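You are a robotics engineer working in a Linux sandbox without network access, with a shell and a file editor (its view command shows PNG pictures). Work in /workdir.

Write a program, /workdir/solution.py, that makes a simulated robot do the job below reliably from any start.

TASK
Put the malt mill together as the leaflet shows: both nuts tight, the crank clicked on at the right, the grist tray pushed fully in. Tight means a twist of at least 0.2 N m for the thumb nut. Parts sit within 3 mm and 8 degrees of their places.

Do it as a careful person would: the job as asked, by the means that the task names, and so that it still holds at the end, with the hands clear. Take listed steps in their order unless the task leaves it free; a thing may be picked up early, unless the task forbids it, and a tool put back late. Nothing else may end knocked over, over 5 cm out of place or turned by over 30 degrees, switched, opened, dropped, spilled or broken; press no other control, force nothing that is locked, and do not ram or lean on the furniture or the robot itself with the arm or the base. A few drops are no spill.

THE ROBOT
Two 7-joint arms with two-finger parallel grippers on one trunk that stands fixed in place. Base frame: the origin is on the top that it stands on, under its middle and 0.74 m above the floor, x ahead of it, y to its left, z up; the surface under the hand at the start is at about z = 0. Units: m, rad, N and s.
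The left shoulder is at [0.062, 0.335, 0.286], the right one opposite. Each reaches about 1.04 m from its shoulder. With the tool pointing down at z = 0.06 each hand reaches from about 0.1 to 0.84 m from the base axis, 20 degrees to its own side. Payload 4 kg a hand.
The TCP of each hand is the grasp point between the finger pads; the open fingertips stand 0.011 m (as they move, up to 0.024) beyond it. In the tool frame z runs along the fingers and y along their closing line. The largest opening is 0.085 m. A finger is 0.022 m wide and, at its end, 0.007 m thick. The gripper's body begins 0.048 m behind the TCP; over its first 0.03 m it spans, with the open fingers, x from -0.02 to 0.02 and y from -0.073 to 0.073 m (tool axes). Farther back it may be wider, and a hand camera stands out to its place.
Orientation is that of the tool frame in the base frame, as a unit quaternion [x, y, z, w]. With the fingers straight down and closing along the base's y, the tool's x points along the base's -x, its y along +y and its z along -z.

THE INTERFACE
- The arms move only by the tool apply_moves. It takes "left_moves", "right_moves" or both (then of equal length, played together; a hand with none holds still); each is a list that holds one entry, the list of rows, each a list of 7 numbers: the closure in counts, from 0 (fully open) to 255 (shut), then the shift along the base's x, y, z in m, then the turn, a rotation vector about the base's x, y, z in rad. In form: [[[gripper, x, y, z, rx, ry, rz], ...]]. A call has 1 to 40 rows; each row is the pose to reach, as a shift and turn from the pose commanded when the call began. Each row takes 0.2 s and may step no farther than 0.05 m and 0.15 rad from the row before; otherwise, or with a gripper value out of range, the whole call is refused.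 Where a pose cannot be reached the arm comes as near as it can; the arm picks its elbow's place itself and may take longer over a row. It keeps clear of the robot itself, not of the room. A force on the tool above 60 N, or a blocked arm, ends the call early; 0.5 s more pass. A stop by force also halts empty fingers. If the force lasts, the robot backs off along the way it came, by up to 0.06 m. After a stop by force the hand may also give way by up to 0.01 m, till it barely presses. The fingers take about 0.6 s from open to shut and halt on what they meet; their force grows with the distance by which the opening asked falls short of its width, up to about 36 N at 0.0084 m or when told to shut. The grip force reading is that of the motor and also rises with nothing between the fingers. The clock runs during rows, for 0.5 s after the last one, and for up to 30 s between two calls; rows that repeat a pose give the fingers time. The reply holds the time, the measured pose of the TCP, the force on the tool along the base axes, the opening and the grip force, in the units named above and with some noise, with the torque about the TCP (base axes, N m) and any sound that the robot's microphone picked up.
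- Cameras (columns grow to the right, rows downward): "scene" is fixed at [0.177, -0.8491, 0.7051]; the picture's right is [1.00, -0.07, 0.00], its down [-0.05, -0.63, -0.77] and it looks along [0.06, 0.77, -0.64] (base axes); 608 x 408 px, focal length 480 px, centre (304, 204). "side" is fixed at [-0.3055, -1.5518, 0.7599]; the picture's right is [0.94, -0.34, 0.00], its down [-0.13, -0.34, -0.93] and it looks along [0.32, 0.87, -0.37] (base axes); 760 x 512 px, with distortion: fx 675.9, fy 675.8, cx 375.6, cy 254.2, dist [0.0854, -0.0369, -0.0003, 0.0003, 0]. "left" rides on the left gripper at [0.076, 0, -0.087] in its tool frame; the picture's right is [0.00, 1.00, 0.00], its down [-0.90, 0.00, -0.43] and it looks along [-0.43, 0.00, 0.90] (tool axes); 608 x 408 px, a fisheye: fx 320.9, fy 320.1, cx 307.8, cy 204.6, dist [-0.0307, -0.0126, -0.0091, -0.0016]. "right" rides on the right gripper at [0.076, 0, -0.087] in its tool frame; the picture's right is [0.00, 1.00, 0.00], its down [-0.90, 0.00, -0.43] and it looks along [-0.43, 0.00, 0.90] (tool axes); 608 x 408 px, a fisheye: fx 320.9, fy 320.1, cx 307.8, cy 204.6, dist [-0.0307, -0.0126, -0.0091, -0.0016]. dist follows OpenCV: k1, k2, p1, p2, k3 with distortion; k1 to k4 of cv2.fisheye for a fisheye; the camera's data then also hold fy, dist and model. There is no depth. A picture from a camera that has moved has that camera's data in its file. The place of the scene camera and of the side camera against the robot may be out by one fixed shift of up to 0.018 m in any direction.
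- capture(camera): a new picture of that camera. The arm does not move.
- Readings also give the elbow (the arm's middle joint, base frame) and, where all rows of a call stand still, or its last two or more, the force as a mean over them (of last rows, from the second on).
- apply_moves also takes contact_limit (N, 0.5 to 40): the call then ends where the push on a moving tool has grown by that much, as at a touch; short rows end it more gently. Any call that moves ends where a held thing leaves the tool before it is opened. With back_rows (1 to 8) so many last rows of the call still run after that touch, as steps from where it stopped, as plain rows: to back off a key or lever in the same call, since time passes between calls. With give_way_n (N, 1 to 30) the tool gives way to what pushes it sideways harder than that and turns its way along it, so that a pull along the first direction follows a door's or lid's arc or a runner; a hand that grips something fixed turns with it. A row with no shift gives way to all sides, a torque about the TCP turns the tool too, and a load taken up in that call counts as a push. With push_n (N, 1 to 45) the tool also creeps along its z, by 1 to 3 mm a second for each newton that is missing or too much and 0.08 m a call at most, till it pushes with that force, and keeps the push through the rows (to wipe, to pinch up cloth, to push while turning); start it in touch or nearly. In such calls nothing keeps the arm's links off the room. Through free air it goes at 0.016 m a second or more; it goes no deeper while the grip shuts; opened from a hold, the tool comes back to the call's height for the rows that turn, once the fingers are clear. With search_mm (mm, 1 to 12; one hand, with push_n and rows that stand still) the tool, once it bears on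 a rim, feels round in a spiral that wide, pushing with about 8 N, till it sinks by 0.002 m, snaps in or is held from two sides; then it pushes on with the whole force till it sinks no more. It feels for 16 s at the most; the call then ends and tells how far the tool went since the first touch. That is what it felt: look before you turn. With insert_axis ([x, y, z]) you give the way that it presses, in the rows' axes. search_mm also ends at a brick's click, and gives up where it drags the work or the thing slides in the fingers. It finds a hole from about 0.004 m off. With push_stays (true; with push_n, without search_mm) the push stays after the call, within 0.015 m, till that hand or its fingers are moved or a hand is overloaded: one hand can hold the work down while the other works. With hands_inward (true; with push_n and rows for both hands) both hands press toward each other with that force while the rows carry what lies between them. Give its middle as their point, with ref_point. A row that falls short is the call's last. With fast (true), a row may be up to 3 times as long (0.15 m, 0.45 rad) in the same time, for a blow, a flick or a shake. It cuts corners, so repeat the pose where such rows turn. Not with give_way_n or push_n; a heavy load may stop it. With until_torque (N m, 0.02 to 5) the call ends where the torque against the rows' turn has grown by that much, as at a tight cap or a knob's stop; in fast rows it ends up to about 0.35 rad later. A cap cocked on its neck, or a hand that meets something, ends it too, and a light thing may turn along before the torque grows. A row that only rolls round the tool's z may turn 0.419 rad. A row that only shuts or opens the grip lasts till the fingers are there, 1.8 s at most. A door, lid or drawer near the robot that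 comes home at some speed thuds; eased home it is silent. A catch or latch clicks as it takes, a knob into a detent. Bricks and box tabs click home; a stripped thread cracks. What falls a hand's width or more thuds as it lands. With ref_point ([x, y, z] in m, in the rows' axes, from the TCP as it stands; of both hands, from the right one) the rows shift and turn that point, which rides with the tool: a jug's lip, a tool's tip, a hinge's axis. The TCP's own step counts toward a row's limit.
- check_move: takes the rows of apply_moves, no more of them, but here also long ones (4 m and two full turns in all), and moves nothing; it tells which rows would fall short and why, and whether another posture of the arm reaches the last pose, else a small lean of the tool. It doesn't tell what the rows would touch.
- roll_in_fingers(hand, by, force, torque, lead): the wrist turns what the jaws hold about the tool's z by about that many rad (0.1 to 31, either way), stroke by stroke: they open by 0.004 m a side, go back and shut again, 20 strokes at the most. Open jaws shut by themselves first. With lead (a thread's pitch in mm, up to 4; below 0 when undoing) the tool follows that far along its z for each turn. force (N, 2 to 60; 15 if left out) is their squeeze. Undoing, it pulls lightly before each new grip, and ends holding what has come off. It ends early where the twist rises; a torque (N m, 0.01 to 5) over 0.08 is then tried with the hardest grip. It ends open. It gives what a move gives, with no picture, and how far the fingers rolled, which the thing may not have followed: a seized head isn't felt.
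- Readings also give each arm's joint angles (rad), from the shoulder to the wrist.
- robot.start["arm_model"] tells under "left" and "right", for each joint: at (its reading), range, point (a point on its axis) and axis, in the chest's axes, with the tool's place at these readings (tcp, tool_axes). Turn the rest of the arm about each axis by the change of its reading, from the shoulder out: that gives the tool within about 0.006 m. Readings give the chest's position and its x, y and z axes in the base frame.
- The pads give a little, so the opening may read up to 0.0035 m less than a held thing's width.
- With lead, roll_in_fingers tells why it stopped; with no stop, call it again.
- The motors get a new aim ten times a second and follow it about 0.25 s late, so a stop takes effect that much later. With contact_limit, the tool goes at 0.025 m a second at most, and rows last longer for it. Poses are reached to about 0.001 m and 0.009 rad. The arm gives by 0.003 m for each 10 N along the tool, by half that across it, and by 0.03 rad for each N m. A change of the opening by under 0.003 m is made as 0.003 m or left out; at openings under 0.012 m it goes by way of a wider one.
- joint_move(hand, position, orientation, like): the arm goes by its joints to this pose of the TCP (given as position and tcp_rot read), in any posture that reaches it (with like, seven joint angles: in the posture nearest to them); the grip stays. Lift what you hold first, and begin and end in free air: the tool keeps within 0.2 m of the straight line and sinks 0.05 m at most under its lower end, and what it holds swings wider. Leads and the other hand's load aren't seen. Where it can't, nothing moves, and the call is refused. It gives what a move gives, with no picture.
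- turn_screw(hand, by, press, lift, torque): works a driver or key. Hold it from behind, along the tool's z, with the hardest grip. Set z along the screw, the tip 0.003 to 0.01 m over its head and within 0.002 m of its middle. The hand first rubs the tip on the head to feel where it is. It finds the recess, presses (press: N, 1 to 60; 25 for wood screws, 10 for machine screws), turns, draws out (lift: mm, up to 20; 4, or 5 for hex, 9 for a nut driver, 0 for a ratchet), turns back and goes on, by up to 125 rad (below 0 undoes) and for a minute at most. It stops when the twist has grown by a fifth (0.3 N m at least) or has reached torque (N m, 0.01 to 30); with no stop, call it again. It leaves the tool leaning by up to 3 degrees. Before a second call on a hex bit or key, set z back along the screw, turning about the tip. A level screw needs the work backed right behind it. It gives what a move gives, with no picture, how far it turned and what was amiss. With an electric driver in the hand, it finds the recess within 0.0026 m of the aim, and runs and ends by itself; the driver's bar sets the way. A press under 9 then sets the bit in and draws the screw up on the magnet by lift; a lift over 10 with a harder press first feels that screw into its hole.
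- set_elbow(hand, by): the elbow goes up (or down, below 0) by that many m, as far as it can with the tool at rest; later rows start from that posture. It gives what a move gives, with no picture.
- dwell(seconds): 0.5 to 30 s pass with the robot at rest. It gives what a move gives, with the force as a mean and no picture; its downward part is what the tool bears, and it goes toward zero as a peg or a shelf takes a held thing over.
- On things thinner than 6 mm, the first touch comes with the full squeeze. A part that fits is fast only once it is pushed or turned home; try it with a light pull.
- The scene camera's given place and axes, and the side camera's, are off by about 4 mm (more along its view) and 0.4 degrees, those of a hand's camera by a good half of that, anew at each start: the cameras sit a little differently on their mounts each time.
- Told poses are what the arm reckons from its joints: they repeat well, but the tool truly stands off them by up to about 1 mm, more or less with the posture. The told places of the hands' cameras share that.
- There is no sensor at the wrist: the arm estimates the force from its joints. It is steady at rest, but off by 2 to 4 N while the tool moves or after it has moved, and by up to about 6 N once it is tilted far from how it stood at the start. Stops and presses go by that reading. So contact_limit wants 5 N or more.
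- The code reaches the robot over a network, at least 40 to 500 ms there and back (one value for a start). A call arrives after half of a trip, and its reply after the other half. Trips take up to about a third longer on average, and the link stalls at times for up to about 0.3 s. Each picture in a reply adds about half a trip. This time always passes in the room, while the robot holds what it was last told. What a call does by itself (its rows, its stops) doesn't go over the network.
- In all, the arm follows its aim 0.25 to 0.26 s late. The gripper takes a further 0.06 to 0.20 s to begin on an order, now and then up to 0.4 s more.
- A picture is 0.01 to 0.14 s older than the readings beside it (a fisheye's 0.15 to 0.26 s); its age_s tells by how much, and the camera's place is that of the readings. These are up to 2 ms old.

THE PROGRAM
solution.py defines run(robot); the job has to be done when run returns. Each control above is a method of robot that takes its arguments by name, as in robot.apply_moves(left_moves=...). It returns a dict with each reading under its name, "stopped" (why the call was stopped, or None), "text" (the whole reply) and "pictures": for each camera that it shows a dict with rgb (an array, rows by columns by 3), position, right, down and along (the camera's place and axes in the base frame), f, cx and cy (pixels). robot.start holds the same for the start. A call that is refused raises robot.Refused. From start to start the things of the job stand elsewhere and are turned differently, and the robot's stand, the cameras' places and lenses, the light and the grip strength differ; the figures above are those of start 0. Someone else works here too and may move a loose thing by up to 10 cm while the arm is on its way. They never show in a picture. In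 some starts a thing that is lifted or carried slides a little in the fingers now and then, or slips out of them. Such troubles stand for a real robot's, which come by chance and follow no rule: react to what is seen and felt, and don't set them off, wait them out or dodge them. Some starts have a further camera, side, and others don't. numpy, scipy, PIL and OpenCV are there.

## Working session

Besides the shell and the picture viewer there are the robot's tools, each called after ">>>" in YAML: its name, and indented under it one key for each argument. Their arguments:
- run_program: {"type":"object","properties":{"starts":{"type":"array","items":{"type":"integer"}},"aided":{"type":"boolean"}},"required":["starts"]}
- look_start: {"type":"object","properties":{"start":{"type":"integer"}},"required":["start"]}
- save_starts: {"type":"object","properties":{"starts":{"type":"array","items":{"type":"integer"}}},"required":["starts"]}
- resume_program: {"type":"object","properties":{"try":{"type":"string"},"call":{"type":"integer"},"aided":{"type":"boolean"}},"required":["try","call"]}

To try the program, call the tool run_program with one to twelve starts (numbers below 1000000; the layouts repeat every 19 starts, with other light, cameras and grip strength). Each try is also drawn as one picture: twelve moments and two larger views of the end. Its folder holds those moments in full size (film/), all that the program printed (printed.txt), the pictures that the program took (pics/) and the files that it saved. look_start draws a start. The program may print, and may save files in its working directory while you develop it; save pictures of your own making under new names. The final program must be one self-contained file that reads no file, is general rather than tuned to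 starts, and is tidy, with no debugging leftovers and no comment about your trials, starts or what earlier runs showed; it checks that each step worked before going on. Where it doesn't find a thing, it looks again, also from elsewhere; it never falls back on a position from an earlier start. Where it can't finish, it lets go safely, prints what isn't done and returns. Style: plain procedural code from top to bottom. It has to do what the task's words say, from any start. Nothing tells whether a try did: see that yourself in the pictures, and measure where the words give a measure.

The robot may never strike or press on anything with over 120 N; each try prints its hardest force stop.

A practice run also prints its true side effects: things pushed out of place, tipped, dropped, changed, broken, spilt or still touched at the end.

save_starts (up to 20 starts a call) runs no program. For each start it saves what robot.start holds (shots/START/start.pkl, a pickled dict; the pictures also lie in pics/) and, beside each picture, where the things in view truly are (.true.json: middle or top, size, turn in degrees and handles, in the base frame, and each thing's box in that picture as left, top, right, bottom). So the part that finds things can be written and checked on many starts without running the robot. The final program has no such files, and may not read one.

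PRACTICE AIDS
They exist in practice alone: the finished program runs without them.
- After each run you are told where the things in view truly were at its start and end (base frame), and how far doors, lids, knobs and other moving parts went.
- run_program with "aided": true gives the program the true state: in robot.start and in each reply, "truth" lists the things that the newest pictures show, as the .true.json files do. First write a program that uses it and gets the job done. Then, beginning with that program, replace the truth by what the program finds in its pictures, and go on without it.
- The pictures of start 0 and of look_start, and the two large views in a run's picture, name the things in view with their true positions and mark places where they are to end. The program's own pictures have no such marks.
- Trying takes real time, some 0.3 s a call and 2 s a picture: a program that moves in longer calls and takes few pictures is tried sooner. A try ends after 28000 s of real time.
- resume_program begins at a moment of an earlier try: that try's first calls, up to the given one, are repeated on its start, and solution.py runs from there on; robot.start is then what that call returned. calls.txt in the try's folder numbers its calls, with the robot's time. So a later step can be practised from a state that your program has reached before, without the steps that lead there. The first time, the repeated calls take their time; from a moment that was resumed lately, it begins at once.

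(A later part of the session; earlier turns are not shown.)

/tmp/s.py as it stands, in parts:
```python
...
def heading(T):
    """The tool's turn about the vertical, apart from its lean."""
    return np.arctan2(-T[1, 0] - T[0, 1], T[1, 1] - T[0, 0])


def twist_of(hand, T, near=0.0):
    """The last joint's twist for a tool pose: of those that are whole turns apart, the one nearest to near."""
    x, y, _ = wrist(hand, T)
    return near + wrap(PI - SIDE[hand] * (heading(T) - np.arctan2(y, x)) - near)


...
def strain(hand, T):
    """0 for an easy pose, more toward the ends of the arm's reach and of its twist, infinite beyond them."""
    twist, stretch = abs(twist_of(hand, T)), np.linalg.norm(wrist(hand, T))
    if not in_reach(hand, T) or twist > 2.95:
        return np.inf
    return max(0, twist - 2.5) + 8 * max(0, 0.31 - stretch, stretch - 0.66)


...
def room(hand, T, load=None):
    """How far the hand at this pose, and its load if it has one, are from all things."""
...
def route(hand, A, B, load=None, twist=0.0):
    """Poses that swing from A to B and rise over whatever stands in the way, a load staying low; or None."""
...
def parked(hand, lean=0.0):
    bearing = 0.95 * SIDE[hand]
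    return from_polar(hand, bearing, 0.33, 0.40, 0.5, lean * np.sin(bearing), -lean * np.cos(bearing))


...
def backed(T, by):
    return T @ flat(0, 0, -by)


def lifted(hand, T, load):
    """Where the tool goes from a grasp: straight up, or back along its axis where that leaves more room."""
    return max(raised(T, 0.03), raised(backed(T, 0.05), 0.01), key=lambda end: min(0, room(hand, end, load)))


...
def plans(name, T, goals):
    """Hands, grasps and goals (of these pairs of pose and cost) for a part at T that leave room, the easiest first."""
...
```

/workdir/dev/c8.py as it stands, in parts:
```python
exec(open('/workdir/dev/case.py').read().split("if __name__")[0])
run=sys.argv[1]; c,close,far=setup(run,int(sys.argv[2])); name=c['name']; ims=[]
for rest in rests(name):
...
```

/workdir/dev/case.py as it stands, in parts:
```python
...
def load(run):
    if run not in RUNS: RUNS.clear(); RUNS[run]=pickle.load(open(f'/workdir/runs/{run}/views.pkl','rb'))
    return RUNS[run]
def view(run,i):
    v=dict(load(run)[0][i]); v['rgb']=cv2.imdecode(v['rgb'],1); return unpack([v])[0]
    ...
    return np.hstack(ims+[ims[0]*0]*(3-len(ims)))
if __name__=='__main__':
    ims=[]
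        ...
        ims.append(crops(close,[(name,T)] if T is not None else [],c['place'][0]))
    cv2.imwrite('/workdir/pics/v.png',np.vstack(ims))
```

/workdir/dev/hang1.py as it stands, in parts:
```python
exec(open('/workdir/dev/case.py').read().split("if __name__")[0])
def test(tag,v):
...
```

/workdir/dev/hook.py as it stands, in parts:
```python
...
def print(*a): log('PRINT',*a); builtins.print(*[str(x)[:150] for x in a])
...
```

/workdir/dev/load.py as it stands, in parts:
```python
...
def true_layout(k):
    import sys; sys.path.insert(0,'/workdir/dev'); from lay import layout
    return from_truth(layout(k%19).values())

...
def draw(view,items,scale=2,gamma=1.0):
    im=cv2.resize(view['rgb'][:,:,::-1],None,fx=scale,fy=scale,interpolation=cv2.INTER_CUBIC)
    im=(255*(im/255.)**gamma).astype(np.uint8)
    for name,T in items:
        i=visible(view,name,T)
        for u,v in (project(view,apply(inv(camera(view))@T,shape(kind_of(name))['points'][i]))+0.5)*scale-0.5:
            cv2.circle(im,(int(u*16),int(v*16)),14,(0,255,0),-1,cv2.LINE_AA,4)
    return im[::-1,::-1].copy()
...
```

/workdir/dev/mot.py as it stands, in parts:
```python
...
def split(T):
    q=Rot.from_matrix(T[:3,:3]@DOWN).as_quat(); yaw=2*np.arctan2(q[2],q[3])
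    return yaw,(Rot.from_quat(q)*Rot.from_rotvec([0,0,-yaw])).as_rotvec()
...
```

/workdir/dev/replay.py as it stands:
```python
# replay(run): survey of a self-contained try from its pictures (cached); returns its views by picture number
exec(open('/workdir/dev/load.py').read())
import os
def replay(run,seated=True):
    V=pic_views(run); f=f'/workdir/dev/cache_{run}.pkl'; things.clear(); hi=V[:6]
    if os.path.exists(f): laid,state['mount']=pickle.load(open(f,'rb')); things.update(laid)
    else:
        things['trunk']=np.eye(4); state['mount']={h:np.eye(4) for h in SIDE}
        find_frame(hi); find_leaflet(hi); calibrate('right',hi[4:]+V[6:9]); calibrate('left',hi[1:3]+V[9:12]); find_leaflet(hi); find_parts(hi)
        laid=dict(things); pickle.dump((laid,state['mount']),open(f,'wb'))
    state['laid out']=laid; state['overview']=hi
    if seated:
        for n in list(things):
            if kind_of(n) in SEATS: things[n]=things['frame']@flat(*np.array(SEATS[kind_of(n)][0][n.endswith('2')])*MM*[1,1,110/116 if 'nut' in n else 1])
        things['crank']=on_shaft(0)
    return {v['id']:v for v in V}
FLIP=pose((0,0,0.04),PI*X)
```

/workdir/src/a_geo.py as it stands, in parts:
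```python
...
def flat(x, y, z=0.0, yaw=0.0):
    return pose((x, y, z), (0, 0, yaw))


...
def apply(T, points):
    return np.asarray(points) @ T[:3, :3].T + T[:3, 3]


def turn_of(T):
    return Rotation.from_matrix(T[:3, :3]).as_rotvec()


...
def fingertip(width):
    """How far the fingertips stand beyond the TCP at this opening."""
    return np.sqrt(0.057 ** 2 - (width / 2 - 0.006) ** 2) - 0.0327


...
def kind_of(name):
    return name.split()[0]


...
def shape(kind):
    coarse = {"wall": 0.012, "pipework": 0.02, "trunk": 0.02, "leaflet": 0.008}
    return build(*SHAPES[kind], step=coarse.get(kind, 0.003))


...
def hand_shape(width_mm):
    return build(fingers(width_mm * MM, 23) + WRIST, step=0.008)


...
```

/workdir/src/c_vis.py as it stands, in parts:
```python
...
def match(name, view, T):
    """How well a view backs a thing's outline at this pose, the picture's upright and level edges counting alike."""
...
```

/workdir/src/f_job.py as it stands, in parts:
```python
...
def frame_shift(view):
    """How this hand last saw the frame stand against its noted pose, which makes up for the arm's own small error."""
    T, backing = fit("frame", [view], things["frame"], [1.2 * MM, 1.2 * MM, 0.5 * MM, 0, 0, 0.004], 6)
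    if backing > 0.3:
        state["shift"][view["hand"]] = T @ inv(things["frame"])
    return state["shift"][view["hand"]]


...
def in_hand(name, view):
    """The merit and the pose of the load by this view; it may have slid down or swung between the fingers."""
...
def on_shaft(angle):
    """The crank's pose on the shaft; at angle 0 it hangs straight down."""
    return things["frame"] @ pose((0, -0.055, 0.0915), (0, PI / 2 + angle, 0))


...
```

```bash
cd /workdir; cat > /tmp/t11.py <<'EOF'
exec(open('/workdir/dev/case.py').read().split("if __name__")[0])
ims=[]
for run,i in (('029_start134',105),('029_start135',92),('031_start149',180),('031_start149',169),('029_start137',129),('029_start137',106)):
    v=view(run,i); im=v['rgb'][::-1,::-1,::-1].copy(); cv2.putText(im,f'{run} {i}',(5,20),0,0.6,(0,255,0),1); ims.append(im)
cv2.imwrite('/workdir/pics/v.png',np.vstack([np.hstack(ims[:3]),np.hstack(ims[3:])]))
EOF
python3 /tmp/t11.py; grep -n "PRINT.*tray\|choose tray\|closely" runs/029_start134/log.txt runs/029_start135/log.txt | cut -c1-200 | tail -40
```

```text
runs/029_start134/log.txt:19:    closely [19, 20, 21] (508,-93,17) 0.37 ('(509,-97,17)', 0) cpu 7
runs/029_start134/log.txt:62:    closely [34, 35, 36] (344,8,28) 0.27 ('(340,8,27)', 11) cpu 7
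runs/029_start134/log.txt:63:    closely [37, 38, 39] (270,-61,28) 0.21 ('(260,-60,28)', 180) cpu 6
runs/029_start134/log.txt:64:    closely [40, 41, 42] (660,351,28) 0.26 ('(660,346,3)', 90) cpu 5
runs/029_start134/log.txt:65:    closely [43, 44, 45] (397,69,90) 0.45 ('(345,8,29)', 1) cpu 23
runs/029_start134/log.txt:96:    closely [56, 57, 58] (245,-52,9) 0.0 ('(239,-70,9)', 90) cpu 6
runs/029_start134/log.txt:97:    closely [59, 60, 61] (356,69,6) 0.55 ('(355,68,10)', 3) cpu 6
runs/029_start134/log.txt:153:    closely [74, 75, 76] (411,160,6) 0.69 ('(410,159,6)', 0) cpu 6
runs/029_start134/log.txt:187:    closely [87, 88, 89] (235,-160,11) 0.46 ('(234,-161,11)', 0) cpu 7
runs/029_start134/log.txt:204:  choose tray of 1 cpu 3.1 checks 2 ('right', 'lean', 0, 0, 'to', '(369.9,69.3,10.0)', 0)
runs/029_start134/log.txt:211:PRINT tray: it slipped out of the fingers
runs/029_start134/log.txt:215:    closely [99, 100, 101] (325,-109,20) 0.54 ('(330,-104,20)', 0) cpu 9
runs/029_start134/log.txt:219:  choose tray of 1 cpu 1.7 checks 2 ('left', 'lean', 0, 0, 'to', '(369.9,69.3,10.0)', 0)
runs/029_start134/log.txt:239:PRINT tray: it does not sit on its seat
runs/029_start135/log.txt:17:    closely [19, 20, 21] (446,-242,17) 0.34 ('(445,-241,22)', 1) cpu 8
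runs/029_start135/log.txt:48:    closely [32, 33, 34] (341,-75,3) 0.65 ('(341,-76,3)', 90) cpu 7
runs/029_start135/log.txt:75:    closely [42, 43, 44] (245,-116,9) 0.14 ('(258,-114,30)', 17) cpu 6
runs/029_start135/log.txt:76:    closely [45, 46, 47] (359,18,6) 0.41 ('(359,17,13)', 89) cpu 6
runs/029_start135/log.txt:77:    closely [48, 49, 50] (360,-422,9) 0.25 ('(361,-422,18)', 76) cpu 6
runs/029_start135/log.txt:78:    closely [51, 52, 53] (397,19,90) 0.53 ('(359,17,12)', 86) cpu 20
runs/029_start135/log.txt:102:    closely [61, 62, 63] (203,326,6) 0.62 ('(202,326,5)', 0) cpu 5
runs/029_start135/log.txt:137:    closely [74, 75, 76] (361,-162,11) 0.43 ('(354,-163,11)', 0) cpu 7
runs/029_start135/log.txt:154:  choose tray of 1 cpu 1.5 checks 0 None
runs/029_start135/log.txt:155:  choose tray of 256 cpu 1.4 checks 2 ('right', 'lean', 11, 11, 'to', '(202.2,60.0,0.0)', 0)
runs/029_start135/log.txt:160:PRINT tray: it slipped out of the fingers
runs/029_start135/log.txt:165:    closely [86, 87, 88] (278,-323,20) 0.58 ('(274,-328,20)', 0) cpu 10
runs/029_start135/log.txt:169:  choose tray of 1 cpu 1.8 checks 2 ('left', 'lean', 0, 0, 'to', '(370.1,19.4,10.0)', 0)
runs/029_start135/log.txt:186:PRINT tray: it does not sit on its seat
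```

View /workdir/pics/v.png

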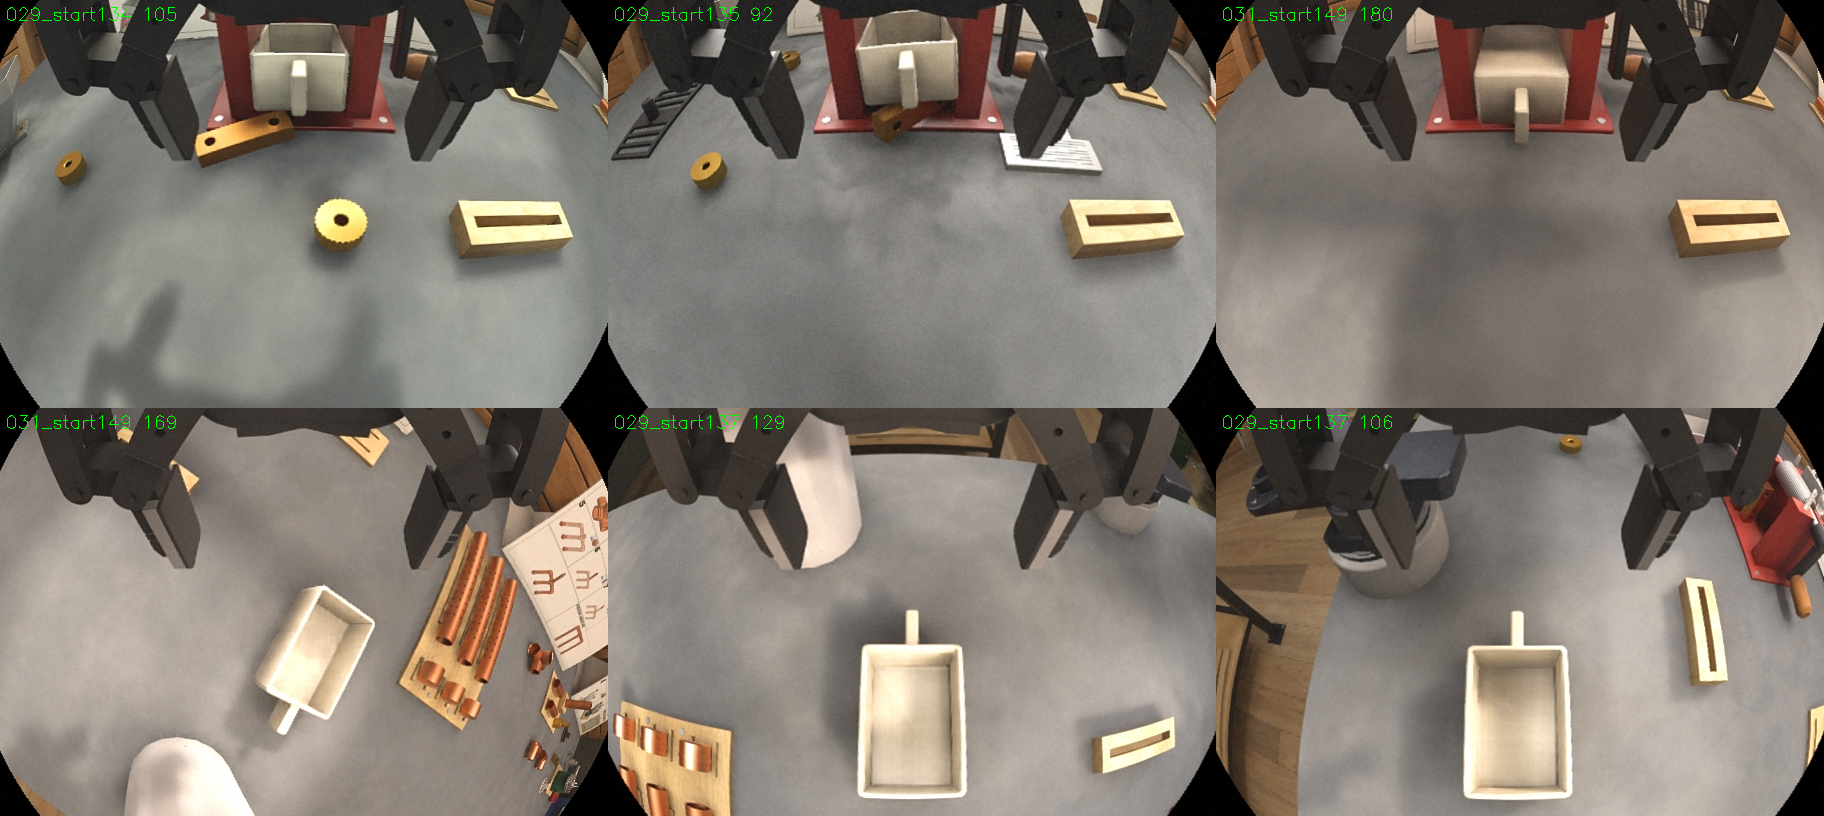

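```bash
cd /workdir; cat dev/margins.py; cat > /tmp/t12.py <<'EOF'
exec(open('/workdir/dev/load.py').read())
def seat(upto):
    for n in upto: things[n]=things['frame']@flat(*np.array(SEATS[kind_of(n)][0][n.endswith('2')])*MM*[1,1,110/116 if 'nut' in n else 1])
def ch(name,goals,off):
    refused=0
    for hand,way,goal in plans(name,things[name],goals):
        take,put=things[name]@way['tool'],goal@way['tool']; above=flat(*off)@put; load={**way,'name':name}
        a=route(hand,lifted(hand,take,load),above,load,twist_of(hand,take)); b=route(hand,backed(put,0.07),parked(hand),twist=twist_of(hand,put))
        if a and b:
            back=route(hand,above,lifted(hand,take,load),load,twist_of(hand,above))
            g=lambda P:round(min(gap(hand_shape(round(way['width']/MM)),T,shape('hopper'),things['hopper'],0.03) for T in P)/MM,1)
            return hand[0],round(way['cost'],1),'ref',refused,'lean',round(np.degrees(np.arccos(-put[2,2]))),'gap',g([put]),g(a),back and g(back)
        refused+=1
        if refused>30: return 'refused'
for k in range(19):
    things.clear(); things.update(true_layout(k)); things['pipework']=things['frame']
    state.update(busy='right',load=None,readings={'left_width':OPEN,'right_width':OPEN})
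    seat(['roller','plate','cap 1','cap 2','nut 1','nut 2','hopper'])
    r=[ch('guard',[(things['frame']@flat(0.021,0,0.174,y),0) for y in (0,PI)],0.034*Z)]
    seat(['guard']); way=things['frame'][:3,1]
    r.append(ch('crank',[(on_shaft(l+a),abs(a)/2) for l,a in product((PI/2,-PI/2),(0,0.2,-0.2))],-0.032*way))
    things['crank']=on_shaft(0)
    r.append(ch('tray',[(things['frame']@flat(-0.027,0,0.01),0)],-0.072*X))
    lo=[[(round(strain(h,T),1),round(room(h,T)/MM)) for T in [things["frame"] @ aim((0.021, 0, 0.27), yaw) for yaw in (0,0.8,-0.8)]] for h in SIDE]
    print(k,*r,[[s<0.5 and q>20 for s,q in l].count(True) for l in lo],flush=True)
EOF
time python3 /tmp/t12.py | sed 's/np.float64//g'
```

```text
import re,glob,sys,collections
import numpy as np
R=collections.defaultdict(list)
for f in sorted(sum((glob.glob(f'runs/{r}_start*/log.txt') for r in sys.argv[1:]),[])):
    L=open(f).read().split('\n'); step=None; ctx=None; hang=collections.defaultdict(float)
    for i,l in enumerate(L):
        m=re.match(r'persist \S+ (\w+)',l)
        if m: step=m[1]; ctx=step
        m=re.match(r'  (\w+) t',l)
        if m: ctx=m[1]
        m=re.match(r'    fit (\w+)( \d)? v\[(\d+)\] ([bm])(-?[\d.]+)',l)
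        if m:
            if step=='let_hang' and m[1]=='crank': hang[m[3]]=max(hang[m[3]],float(m[5]))
            else: R[ctx,m[1]].append((float(m[5]),f[5:17]))
    for v in hang.values(): R['hang','crank'].append((v,f[5:17]))
for k,v in sorted(R.items(),key=lambda x:str(x[0])):
    v.sort(); print(k,len(v),'med',np.median([x for x,_ in v]).round(2),[(x,n[-3:]) for x,n in v[:4]])
0 ('r', 0.0, 'ref', 0, 'lean', 0, 'gap', (22.0), (24.1), (24.1)) ('r', 0.0, 'ref', 0, 'lean', 16, 'gap', (7.3), (12.2), (12.2)) None [2, 2]
1 ('r', 0.0, 'ref', 0, 'lean', 0, 'gap', (22.0), (24.1), (24.1)) ('l', 0.0, 'ref', 0, 'lean', 16, 'gap', (7.3), (23.1), (23.1)) ('r', 0.0, 'ref', 0, 'lean', 11, 'gap', (23.8), (30.0), (30.0)) [2, 2]
2 ('l', 0.0, 'ref', 0, 'lean', 0, 'gap', (22.0), (24.1), (24.1)) ('r', 0.0, 'ref', 0, 'lean', 16, 'gap', (6.2), (11.0), (11.0)) None [2, 2]
3 ('l', 0.0, 'ref', 0, 'lean', 0, 'gap', (22.0), (24.1), (24.1)) ('l', 0.0, 'ref', 0, 'lean', 16, 'gap', (7.3), (18.6), (18.6)) ('r', 0.0, 'ref', 0, 'lean', 11, 'gap', (23.8), (26.8), (26.8)) [2, 2]
4 ('r', 0.0, 'ref', 0, 'lean', 22, 'gap', (17.8), (22.0), (22.0)) ('r', 0.0, 'ref', 0, 'lean', 16, 'gap', (6.2), (11.0), (11.0)) ('r', 0.0, 'ref', 0, 'lean', 11, 'gap', (23.8), (30.0), (30.0)) [2, 2]
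5 ('r', 0.0, 'ref', 0, 'lean', 11, 'gap', (16.7), (23.5), (23.5)) ('r', 0.0, 'ref', 0, 'lean', 16, 'gap', (7.3), (14.2), (14.2)) ('r', 0.0, 'ref', 0, 'lean', 11, 'gap', (23.8), (26.3), (26.3)) [2, 2]/tmp/t12.py:12: RuntimeWarning: invalid value encountered in arccos
  return hand[0],round(way['cost'],1),'ref',refused,'lean',round(np.degrees(np.arccos(-put[2,2]))),'gap',g([put]),g(a),back and g(back)
Traceback (most recent call last):
  File "/tmp/t12.py", line 19, in <module>
    r=[ch('guard',[(things['frame']@flat(0.021,0,0.174,y),0) for y in (0,PI)],0.034*Z)]
       ~~^^^^^^^^^^^^^^^^^^^^^^^^^^^^^^^^^^^^^^^^^^^^^^^^^^^^^^^^^^^^^^^^^^^^^^^^^^^^^
  File "/tmp/t12.py", line 12, in ch
    return hand[0],round(way['cost'],1),'ref',refused,'lean',round(np.degrees(np.arccos(-put[2,2]))),'gap',g([put]),g(a),back and g(back)
                                                             ~~~~~^^^^^^^^^^^^^^^^^^^^^^^^^^^^^^^^^^
ValueError: cannot convert float NaN to integer

real	0m29.424s
user	0m29.549s
sys	0m0.064s
```

```bash
cd /workdir; sed -i 's/np.arccos(-put\[2,2\])/np.arccos(min(1,-put[2,2]))/; s/for k in range(19)/for k in range(6,19)/' /tmp/t12.py; time python3 /tmp/t12.py | sed 's/np.float64//g'; grep -n "" runs/043_start212/calls.txt | sed -n '515,560p' | cut -c1-260
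```

```text
6 ('l', 0.0, 'ref', 0, 'lean', 0, 'gap', (22.0), (24.1), (24.1)) ('l', 0.2, 'ref', 0, 'lean', 0, 'gap', (6.1), (7.1), (7.1)) ('r', 0.0, 'ref', 0, 'lean', 11, 'gap', (23.8), (26.9), (26.9)) [2, 2]
7 ('r', 0.0, 'ref', 0, 'lean', 0, 'gap', (22.0), (24.1), (24.1)) ('r', 0.0, 'ref', 0, 'lean', 16, 'gap', (7.3), (5.4), (5.4)) ('l', 0.0, 'ref', 0, 'lean', 34, 'gap', (24.1), (30.0), (30.0)) [2, 2]
8 ('r', 0.0, 'ref', 0, 'lean', 0, 'gap', (22.0), (24.1), (24.1)) ('l', 0.0, 'ref', 0, 'lean', 16, 'gap', (7.3), (23.1), (23.1)) None [2, 2]
9 ('r', 0.0, 'ref', 0, 'lean', 11, 'gap', (21.1), (22.0), (22.0)) ('r', 0.0, 'ref', 0, 'lean', 16, 'gap', (6.2), (11.0), (11.0)) ('l', 0.0, 'ref', 1, 'lean', 23, 'gap', (5.4), (30.0), (30.0)) [2, 2]
10 ('r', 0.0, 'ref', 0, 'lean', 0, 'gap', (22.0), (24.1), (24.1)) ('r', 0.2, 'ref', 0, 'lean', 0, 'gap', (6.1), (5.5), (5.5)) None [2, 2]
11 ('r', 0.0, 'ref', 0, 'lean', 0, 'gap', (22.0), (24.1), (24.1)) ('r', 0.0, 'ref', 0, 'lean', 16, 'gap', (7.3), (4.4), (4.4)) ('r', 0.0, 'ref', 0, 'lean', 11, 'gap', (23.8), (30.0), (30.0)) [2, 2]
12 ('l', 0.0, 'ref', 0, 'lean', 11, 'gap', (21.1), (22.0), (22.0)) ('l', 0.2, 'ref', 0, 'lean', 0, 'gap', (6.1), (5.5), (5.5)) ('r', 0.0, 'ref', 0, 'lean', 11, 'gap', (23.8), (29.7), (29.7)) [2, 2]
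13 ('r', 0.0, 'ref', 0, 'lean', 0, 'gap', (22.0), (24.1), (24.1)) ('l', 0.2, 'ref', 0, 'lean', 0, 'gap', (6.1), (7.1), (7.1)) ('l', 0.0, 'ref', 0, 'lean', 23, 'gap', (5.4), (30.0), (30.0)) [2, 2]
14 ('r', 0.0, 'ref', 0, 'lean', 0, 'gap', (22.0), (24.1), (24.1)) ('r', 0.0, 'ref', 0, 'lean', 16, 'gap', (6.2), (11.0), (11.0)) ('l', 0.0, 'ref', 0, 'lean', 11, 'gap', (23.8), (30.0), (30.0)) [2, 2]
15 ('r', 0.0, 'ref', 0, 'lean', 11, 'gap', (16.7), (23.5), (23.5)) ('r', 0.0, 'ref', 0, 'lean', 16, 'gap', (6.2), (11.0), (11.0)) ('l', 0.0, 'ref', 0, 'lean', 11, 'gap', (23.8), (30.0), (30.0)) [2, 2]
16 ('r', 0.0, 'ref', 0, 'lean', 0, 'gap', (22.0), (24.1), (24.1)) ('r', 0.2, 'ref', 0, 'lean', 0, 'gap', (6.1), (5.5), (5.5)) None [2, 2]
17 ('r', 0.0, 'ref', 0, 'lean', 0, 'gap', (22.0), (24.1), (24.1)) ('l', 0.0, 'ref', 0, 'lean', 16, 'gap', (7.3), (23.1), (23.1)) ('r', 0.0, 'ref', 0, 'lean', 11, 'gap', (23.8), (30.0), (30.0)) [2, 2]
18 ('r', 0.0, 'ref', 0, 'lean', 0, 'gap', (22.0), (21.3), (18.3)) ('r', 0.0, 'ref', 0, 'lean', 34, 'gap', (24.6), (30.0), (30.0)) None [2, 2]
515:515 1221.5 s apply_moves
516:516 1221.7 s capture
517:517 1222.2 s check_move
518:518 1225.6 s apply_moves
519:519 1225.9 s capture
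520:520 1233.1 s apply_moves
521:521 1234.3 s apply_moves
522:522 1235.5 s joint_move
523:523 1236.7 s apply_moves
524:524 1237.0 s check_move
525:525 1241.8 s apply_moves
526:526 1242.1 s capture
527:527 1242.6 s check_move
528:528 1245.8 s apply_moves
529:529 1246.1 s capture
530:530 1246.6 s check_move
531:531 1250.0 s apply_moves
532:532 1250.3 s capture
533:533 1257.3 s check_move
534:534 1260.9 s apply_moves
535:535 1261.1 s capture
536:536 1261.6 s check_move
537:537 1266.2 s apply_moves
538:538 1266.5 s capture
539:539 1267.0 s check_move
540:540 1271.6 s apply_moves
541:541 1271.8 s capture
542:542 1282.7 s check_move
543:543 1283.1 s check_move
544:544 1288.9 s apply_moves
545:545 1289.2 s capture
546:546 1290.8 s apply_moves
547:547 1292.6 s apply_moves
548:548 1295.6 s apply_moves
549:549 1297.0 s apply_moves
550:550 1298.9 s apply_moves
551:551 1305.4 s apply_moves
552:552 1305.7 s capture
553:553 1307.4 s apply_moves
554:554 1308.6 s apply_moves
555:555 1309.8 s apply_moves
556:556 1312.8 s apply_moves
557:557 1314.2 s apply_moves
558:558 1316.3 s apply_moves
559:559 1317.7 s apply_moves
560:560 1318.1 s capture
real	1m21.749s
user	1m20.719s
sys	0m0.104s
```

```bash
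cd /workdir; cat runs/043_start210/printed.txt runs/043_start212/printed.txt; cat > /tmp/t13.py <<'EOF'
exec(open('/workdir/dev/replay.py').read())
import sys
run=sys.argv[1]; V=replay(run); del things['crank']; F=things['frame']; print(F[:3,3])
ims=[]
for i in sorted(V):
    if int(sys.argv[2])<=i<=int(sys.argv[3]):
        v=V[i]; p=apply(inv(F),v['tool'][:3,3])
        print(i,v['hand'],(p/MM).round(1),v['tool'][:3,2].round(3),round(np.degrees(heading(v['tool'])),1))
        if 0.2<p[2]<0.25 and abs(p[0]-0.021)<0.02:
            v['width']=16
            T=flat(*v['tool'][:2,3],v['tool'][2,3]-0.029+fingertip(0.016)-0.009+0.009)@flat(0,0,0,turn_of(F)[2]); 
            T=flat(*apply(v['tool'],(0,0,fingertip(0.016)-0.009)))@flat(0,0,-0.02,turn_of(F)[2])
            things['guard']=T; m,U=in_hand('guard',v); W=inv(T)@U
            h,b=fit('hopper',[v],things['hopper'],SEATED,8)
            print('    m',round(m,2),'knob off',(apply(W,(0,0,0.02))/MM-[0,0,20]).round(1),'turn',np.degrees(turn_of(W)).round(1),'guard at',(apply(inv(F),U[:3,3])/MM).round(1),'hopper',round(b,2),(apply(inv(F),h[:3,3])/MM).round(1),np.degrees(turn_of(inv(F)@h)).round(1),'frame',(frame_shift(v)@F-F)[:3,3]/MM)
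            ims.append(draw(v,[('guard',U)],2,0.55)[0:620,200:1016])
ims+=[ims[0]*0]*4
cv2.imwrite('/workdir/pics/v.png',np.vstack([np.hstack(ims[:2]),np.hstack(ims[2:4])]))
EOF
sed -i "s/^run=sys.argv\[1\];/state['shift']={h:np.eye(4) for h in SIDE}; run=sys.argv[1];/" /tmp/t13.py; python3 /tmp/t13.py 043_start210 375 470
```

```text
roller: it slipped out of the fingers
guard: it does not go in
The mill is put together.
cap 2: it slipped out of the fingers
cap 2: it slipped out of the fingers
cap 2: it slipped out of the fingers
guard: it does not go in
The mill is put together.
[0.3974 0.0698 0.    ]
377 right [-314.4  108.4  125. ] [-0.001  0.002 -1.   ] 35.5
384 right [ 19.8  -1.  243.9] [ 0.001 -0.007 -1.   ] -90.1
    m 0.57 knob off [ 0.2 -0.4 -0.7] turn [-0.2  0.2 -0.5] guard at [ 19.9  -1.7 208. ] hopper 0.57 [ 19.3  -0.3 109.7] [-0.3  0.1  0.3] frame [-1.1332  0.6499  0.0586]
393 right [ 21.4   0.5 243.8] [ 0.007 -0.003 -1.   ] -89.7
    m 0.38 knob off [ 0.4 -1.4 -0.9] turn [-0.1 -0.3 -1.1] guard at [ 22.   -1.  207.7] hopper 0.6 [ 19.9   0.5 109.3] [-0.3  0.1 -0.7] frame [-0.9301  0.6366  0.1005]
401 right [ 21.1   1.6 243.7] [-0.004 -0.    -1.   ] -88.2
    m 0.36 knob off [ 0.4 -0.9 -0.1] turn [ 0.2  0.  -0.8] guard at [ 21.4   0.7 208.4] hopper 0.55 [ 19.3  -0.3 109.2] [-0.2  0.  -0.1] frame [-1.1856  0.8489  0.0153]
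405 right [ 18.7   3.2 245.3] [ 0.007 -0.01  -1.   ] -87.3
    m 0.34 knob off [ 0.7 -2.3 -2.8] turn [-3.  -1.1  0.2] guard at [ 19.9  -0.3 207.2] hopper 0.6 [ 19.3  -0.5 109.3] [-0.3  0.  -0.1] frame [-0.825   0.8295  0.1037]
415 right [-178.3   53.4   68.6] [-0.009 -0.008 -1.   ] -87.3
419 right [-178.    54.1   65.3] [-0.015 -0.114 -0.993] -86.1
430 right [ -58.2 -410.2  360. ] [ 0.    -0.004 -1.   ] -90.0
433 right [  21.2 -220.8  359.4] [ 0.    -0.003 -1.   ] -90.0
436 right [-147.3  -40.9  359.9] [-0.011 -0.001 -1.   ] -90.0
443 left [-57.8 270.3 360.3] [ 0.     0.006 -1.   ] 90.0
446 left [ 23.1  81.  359.9] [ 0.001  0.    -1.   ] 90.1
449 left [-147.2 -100.1  360.2] [-0.006 -0.002 -1.   ] 89.7
458 right [-177.9   50.1  143.7] [ 0.    -0.001 -1.   ] -28.8
461 right [-179.2   51.3  144.5] [-0.004 -0.001 -1.   ] -131.7
464 right [-178.4   51.3  143.6] [-0.005  0.005 -1.   ] 125.1
468 right [-180.    51.3  125.5] [ 0.001  0.004 -1.   ] -91.2
```

View /workdir/pics/v.png

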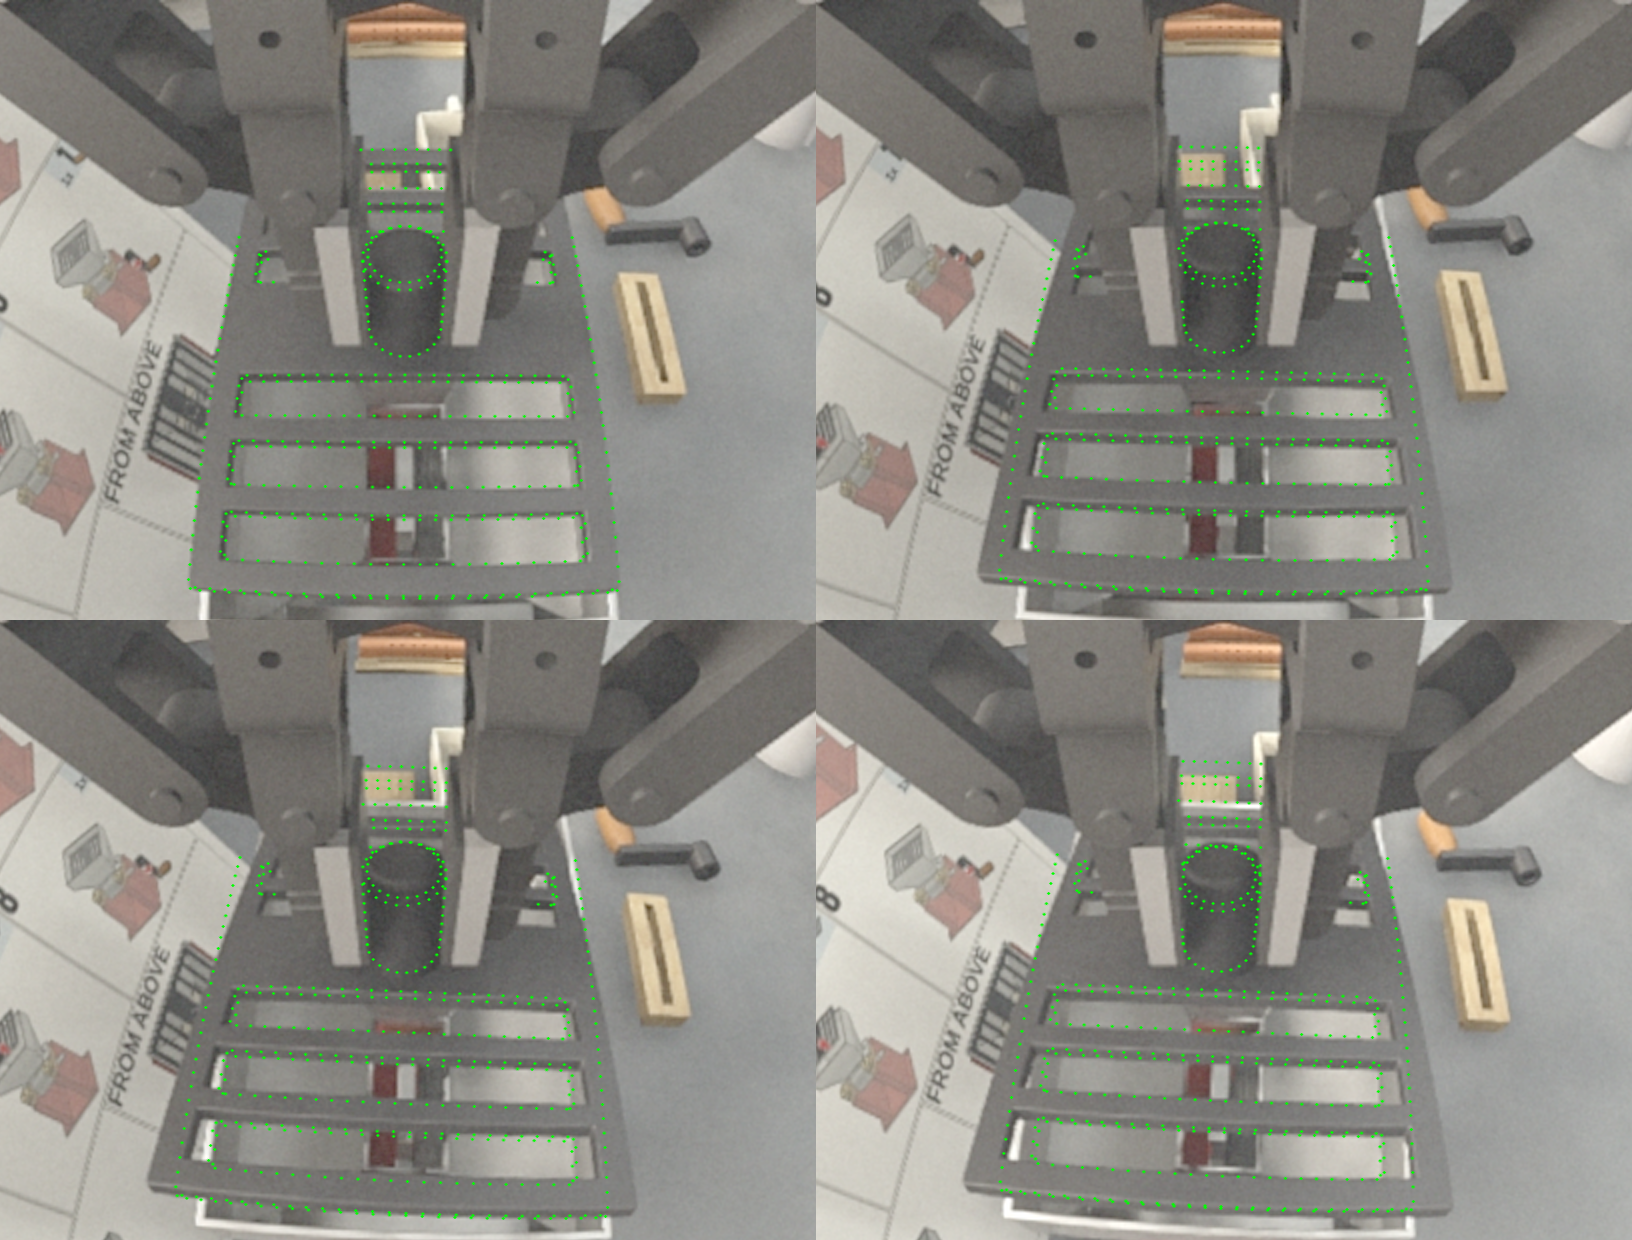

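```bash
cd /workdir; cat > /tmp/t14.py <<'EOF'
import re,glob,collections
C=collections.Counter(); N=collections.Counter(); ex=collections.defaultdict(list)
for f in sorted(glob.glob('runs/03[1-9]_start*/log.txt')):
    L=open(f).read().split('\n'); name=None; first=False
    for i,l in enumerate(L):
        m=re.match(r'persist \S+ (\w+) (\w+)',l)
        if m: name=m[1]+' '+m[2]
        if l.startswith('  bring') and not L[i-1].startswith(('  set_down','  put_aside')): N[name]+=1
        if l.startswith("       [") : C[name]+=1; ex[name].append((f[5:17],i))
for k in N: print(k,N[k],C[k],ex[k][:12])
EOF
python3 /tmp/t14.py
```

```text
lower_in roller 49 0 []
lower_in plate 52 4 [('031_start144', 34), ('031_start144', 131), ('031_start144', 137), ('031_start144', 143)]
lower_in cap 101 3 [('031_start141', 62), ('031_start145', 62), ('036_start185', 62)]
lower_in nut 99 1 [('039_start196', 112)]
lower_in hopper 49 2 [('031_start140', 147), ('039_start192', 139)]
lower_in guard 50 6 [('031_start140', 164), ('031_start141', 140), ('031_start145', 142), ('036_start175', 139), ('039_start187', 153), ('039_start189', 138)]
click_on crank 50 1 [('039_start217', 155)]
slide_in tray 60 16 [('031_start141', 196), ('031_start141', 202), ('031_start141', 208), ('031_start143', 232), ('032_start151', 194), ('036_start175', 287), ('036_start175', 293), ('036_start175', 299), ('036_start175', 326), ('036_start175', 332), ('036_start175', 338), ('036_start175', 363)]
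```

```bash
cd /workdir; for a in 031_start140:164 031_start141:140 031_start145:142 036_start175:139 039_start187:153 039_start189:138; do r=${a%:*}; n=${a#*:}; echo == $r; grep -m1 "parts" runs/$r/log.txt | grep -o "'frame': '[^']*'"; sed -n "$((n-10)),$((n+7))p" runs/$r/log.txt | grep -v "^  take\|^persist\|choose\|width" | cut -c1-230; done
```

```text
== 031_start140
'frame': '(347.2,21.2)'
  pick t858.2 guard left cost 0.0 w16
    fit guard v[57] b0.47 d(-0.7,0.2,0.0) r(0.0,0.0,0.0) at(159.1,27.5,0.0)
    apply t872.2 l p(158.8,27.5,35.1) F[0.4, -0.4, 0.3] w37.6 q[ 1.6  0.6  0.5  2.3 -0.7  0.4 -1.7] {} 
  bring t875.2 left
    fit guard v[58] b0.39 d(0.2,-0.4,-0.7) r(0.3,0.3,0.0) at(368.1,21.9,209.1)
    fit frame v[58] b0.49 d(-0.3,0.4,0.1) r(0.0,0.0,0.0) at(346.9,21.6,0.1)
    apply t883.2 l p(367.5,21.2,227.4) F[1.3, -0.7, -0.4] w16.1 q[ 1.4  0.5  0.9  1.7 -0.4  1.2 -1.9] {} touch
    apply t901.5 l p(367.6,22.9,209.2) F[-0.8, -5.0, 8.1] w16.1 q[ 1.4  0.5  0.9  1.7 -0.4  1.1 -1.9] {'the left tool went since the first touch': [-0.0006, 0.0015, -0.0006]} 
       ['the left tool went since the first touch: [-0.0006, 0.0015, -0.0006]']
  release t901.5 left
  check_seat t905.3 left guard
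    fit guard v[59] b0.38 d(-1.5,1.3,0.3) r(-0.3,-0.3,0.7) at(366.7,22.5,174.3)
    fit frame v[59] b0.44 d(-0.2,0.7,0.0) r(0.0,0.0,0.1) at(347.1,21.9,0.0)
== 031_start141
'frame': '(296.6,19.6)'
  pick t603.3 guard right cost 0.0 w16
    fit guard v[37] b0.46 d(0.8,1.5,0.0) r(0.0,0.0,-0.2) at(315.4,213.6,0.0)
    apply t614.9 r p(315.0,213.2,35.5) F[1.0, 0.7, -0.5] w37.6 q[ 0.8  1.1 -0.9  1.2  0.8  1.2  1.4] {} 
  bring t617.5 right
    fit guard v[38] b0.48 d(0.0,0.5,-0.2) r(-0.1,0.2,-0.2) at(318.7,19.6,208.0)
    fit frame v[38] b0.48 d(1.5,1.8,0.0) r(0.0,0.0,-0.0) at(298.0,21.4,0.0)
    apply t626.5 r p(318.3,20.6,219.3) F[1.1, -2.1, 1.4] w16.0 q[ 0.4  0.5 -0.7  1.6  0.4  1.1  0.3] {} touch
    apply t645.0 r p(316.7,21.4,208.9) F[1.7, -2.8, 7.3] w16.0 q[ 0.5  0.5 -0.7  1.7  0.4  1.1  0.2] {'the right tool went since the first touch': [-0.0014, -0.0006, -0.0006]} 
       ['the right tool went since the first touch: [-0.0014, -0.0006, -0.0006]']
  release t645.0 right
  check_seat t648.5 right guard
    fit guard v[39] b0.45 d(-0.4,1.6,0.0) r(0.3,-0.1,-0.4) at(317.2,21.1,174.0)
    fit frame v[39] b0.54 d(1.1,1.3,-0.0) r(0.0,0.0,-0.0) at(297.7,20.9,-0.0)
== 031_start145
'frame': '(346.8,19.6)'
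  pick t758.5 guard left cost 0.0 w16
    fit guard v[37] b0.58 d(-1.0,0.1,0.0) r(0.0,0.0,0.2) at(283.0,381.6,0.0)
    apply t773.2 l p(286.5,382.1,35.2) F[1.6, 1.1, -0.5] w38.0 q[-0.3  0.6 -0.1  2.4  0.2  0.4 -0.1] {} 
  bring t776.5 left
    fit guard v[38] b0.45 d(1.3,-0.1,-1.1) r(-0.1,-0.0,0.5) at(367.9,18.0,208.5)
    fit frame v[38] b0.58 d(-0.1,0.5,-0.1) r(0.0,0.0,-0.0) at(346.7,20.1,-0.1)
    apply t788.8 l p(367.6,18.4,219.2) F[0.1, 0.7, 0.7] w16.0 q[ 0.5  0.6 -0.7  1.5  0.5  1.4  0.3] {} touch
    apply t792.7 l p(366.5,18.0,209.5) F[1.3, 0.8, 1.6] w16.0 q[ 0.5  0.6 -0.7  1.5  0.4  1.3  0.3] {'the left tool went since the first touch': [-0.0012, -0.0002, -0.0098]} stopped in row 2 (left hand): it sank and bears again, o
       ['the left tool went since the first touch: [-0.0012, -0.0002, -0.0098]', 'stopped in row 2 (left hand): it sank and bears again, or is held from two sides; the commanded pose is now the measured one']
  release t792.7 left
  check_seat t796.4 left guard
    fit guard v[39] b0.44 d(-1.4,-0.2,0.7) r(-0.5,0.1,-0.1) at(366.5,19.4,174.7)
    fit frame v[39] b0.59 d(0.0,0.1,-0.0) r(0.0,0.0,-0.0) at(346.8,19.7,-0.0)
== 036_start175
'frame': '(397.3,70.8)'
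  pick t650.0 guard right cost 0.0 w16
    fit guard v[37] b0.44 d(0.6,-0.6,0.0) r(0.0,0.0,-0.4) at(186.5,431.7,0.0)
    apply t663.0 r p(187.9,426.4,34.7) F[2.2, -1.9, 1.7] w37.4 q[ 1.1  1.2 -0.7  0.9  0.6  0.8  0.2] {} 
  bring t666.0 right
    fit guard v[38] m0.49 d(-0.4,0.6,-0.1) r(0.3,-0.5,0.3) at(418.3,70.2,207.5)
    fit frame v[38] b0.00 d(0.0,0.0,0.0) r(0.0,0.0,0.0) at(397.3,70.8,-0.0)
    apply t677.8 r p(418.4,65.1,218.6) F[2.3, -0.5, 1.7] w16.0 q[ 0.   0.7 -1.   1.7  0.4  0.8  0.5] {} touch
    apply t682.8 r p(418.7,64.1,208.8) F[3.2, 1.0, 1.5] w16.0 q[ 0.1  0.7 -1.   1.6  0.4  0.8  0.5] {'the right tool went since the first touch': [0.0, -0.0015, -0.0097]} stopped in row 2 (right hand): it sank and bears again, or 
       ['the right tool went since the first touch: [0.0, -0.0015, -0.0097]', 'stopped in row 2 (right hand): it sank and bears again, or is held from two sides; the commanded pose is now the measured one']
  release t682.8 right
  check_seat t686.0 right guard
    fit guard v[39] b0.28 d(0.7,-1.5,0.3) r(-0.4,0.5,-0.7) at(418.9,69.2,174.3)
    fit frame v[39] b0.49 d(-0.6,-0.0,0.0) r(0.0,0.0,-0.0) at(396.7,70.7,0.0)
== 039_start187
'frame': '(396.5,-29.6)'
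  pick t821.5 guard right cost 0.0 w16
    fit guard v[55] b0.58 d(1.0,0.9,0.0) r(0.0,0.0,0.0) at(204.1,105.6,0.0)
    apply t839.1 r p(203.8,105.5,34.7) F[1.5, -0.9, 1.3] w37.6 q[ 1.   0.8 -0.4  1.8  0.5  0.7 -1.8] {} 
  bring t842.0 right
    fit guard v[56] m0.60 d(0.1,0.2,-0.7) r(-0.2,-0.1,0.2) at(418.0,-28.9,208.1)
    fit frame v[56] b0.51 d(0.9,0.7,0.0) r(0.0,0.0,0.2) at(397.4,-28.9,0.0)
    apply t853.7 r p(418.5,-29.4,219.1) F[-0.5, -0.3, 1.2] w16.0 q[ 0.1  0.7 -1.   1.5  0.6  1.3  0.4] {} touch
    apply t870.9 r p(419.3,-28.0,216.5) F[-1.4, 2.1, 9.0] w16.0 q[ 0.1  0.7 -1.   1.5  0.6  1.2  0.4] {'the right tool went since the first touch': [0.0008, 0.0015, -0.0026]} 
       ['the right tool went since the first touch: [0.0008, 0.0015, -0.0026]']
  bring t872.5 right
    fit guard v[57] m0.38 d(-4.2,0.8,-0.1) r(0.6,10.4,1.4) at(417.8,-27.0,209.1)
    fit frame v[57] b0.56 d(1.5,0.2,-0.1) r(0.0,0.0,-0.1) at(398.0,-29.4,-0.1)
    fit guard v[58] m0.63 d(-0.2,-0.2,-0.1) r(-0.2,1.6,-0.1) at(419.0,-29.0,208.5)
    fit frame v[58] b0.52 d(1.6,0.2,-0.1) r(0.0,0.0,-0.0) at(398.1,-29.4,-0.1)
    apply t884.8 r p(419.1,-25.4,208.0) F[0.4, -1.3, 1.6] w16.0 q[ 0.3  0.7 -0.9  1.4  0.7  1.5  0.3] {} touch
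== 039_start189
'frame': '(347.7,-79.6)'
  pick t718.4 guard left cost 0.0 w16
    fit guard v[37] b0.49 d(-0.3,0.4,0.0) r(0.0,0.0,-0.1) at(296.4,112.2,0.0)
    apply t736.1 l p(296.3,112.1,35.4) F[-0.3, 0.4, -0.8] w38.4 q[ 1.   0.6  0.4  2.3 -0.6  0.4  1.2] {} 
  bring t739.4 left
    fit guard v[38] m0.53 d(-0.7,-0.7,-0.8) r(-0.3,-0.3,-0.3) at(369.6,-79.7,208.1)
    fit frame v[38] b0.49 d(0.4,-0.0,0.0) r(0.0,0.0,-0.1) at(348.1,-79.6,0.0)
    apply t752.1 l p(368.9,-81.1,219.4) F[-0.5, 1.1, 0.2] w16.0 q[ 1.3  0.6  0.6  1.4 -0.3  1.2  0.9] {} touch
    apply t769.6 l p(368.7,-81.9,217.4) F[-2.6, 2.7, 8.4] w16.0 q[ 1.2  0.6  0.5  1.4 -0.3  1.2  0.9] {'the left tool went since the first touch': [-0.0002, -0.0011, -0.0022]} 
       ['the left tool went since the first touch: [-0.0002, -0.0011, -0.0022]']
  bring t771.5 left
    fit guard v[39] m0.33 d(-3.8,0.1,0.2) r(0.4,10.6,0.0) at(368.9,-82.0,208.0)
    fit frame v[39] b0.57 d(0.6,0.2,-0.0) r(0.0,0.0,-0.1) at(348.3,-79.4,-0.0)
    fit guard v[40] m0.55 d(-0.5,-0.5,-0.5) r(-0.5,1.6,-0.4) at(369.3,-80.2,207.4)
    fit frame v[40] b0.49 d(0.4,0.0,-0.0) r(0.0,0.0,-0.2) at(348.2,-79.6,-0.0)
    apply t786.6 l p(368.5,-84.7,209.0) F[-1.2, 0.0, -0.2] w16.0 q[ 1.3  0.7  0.5  1.2 -0.2  1.4  0.8] {} touch
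```

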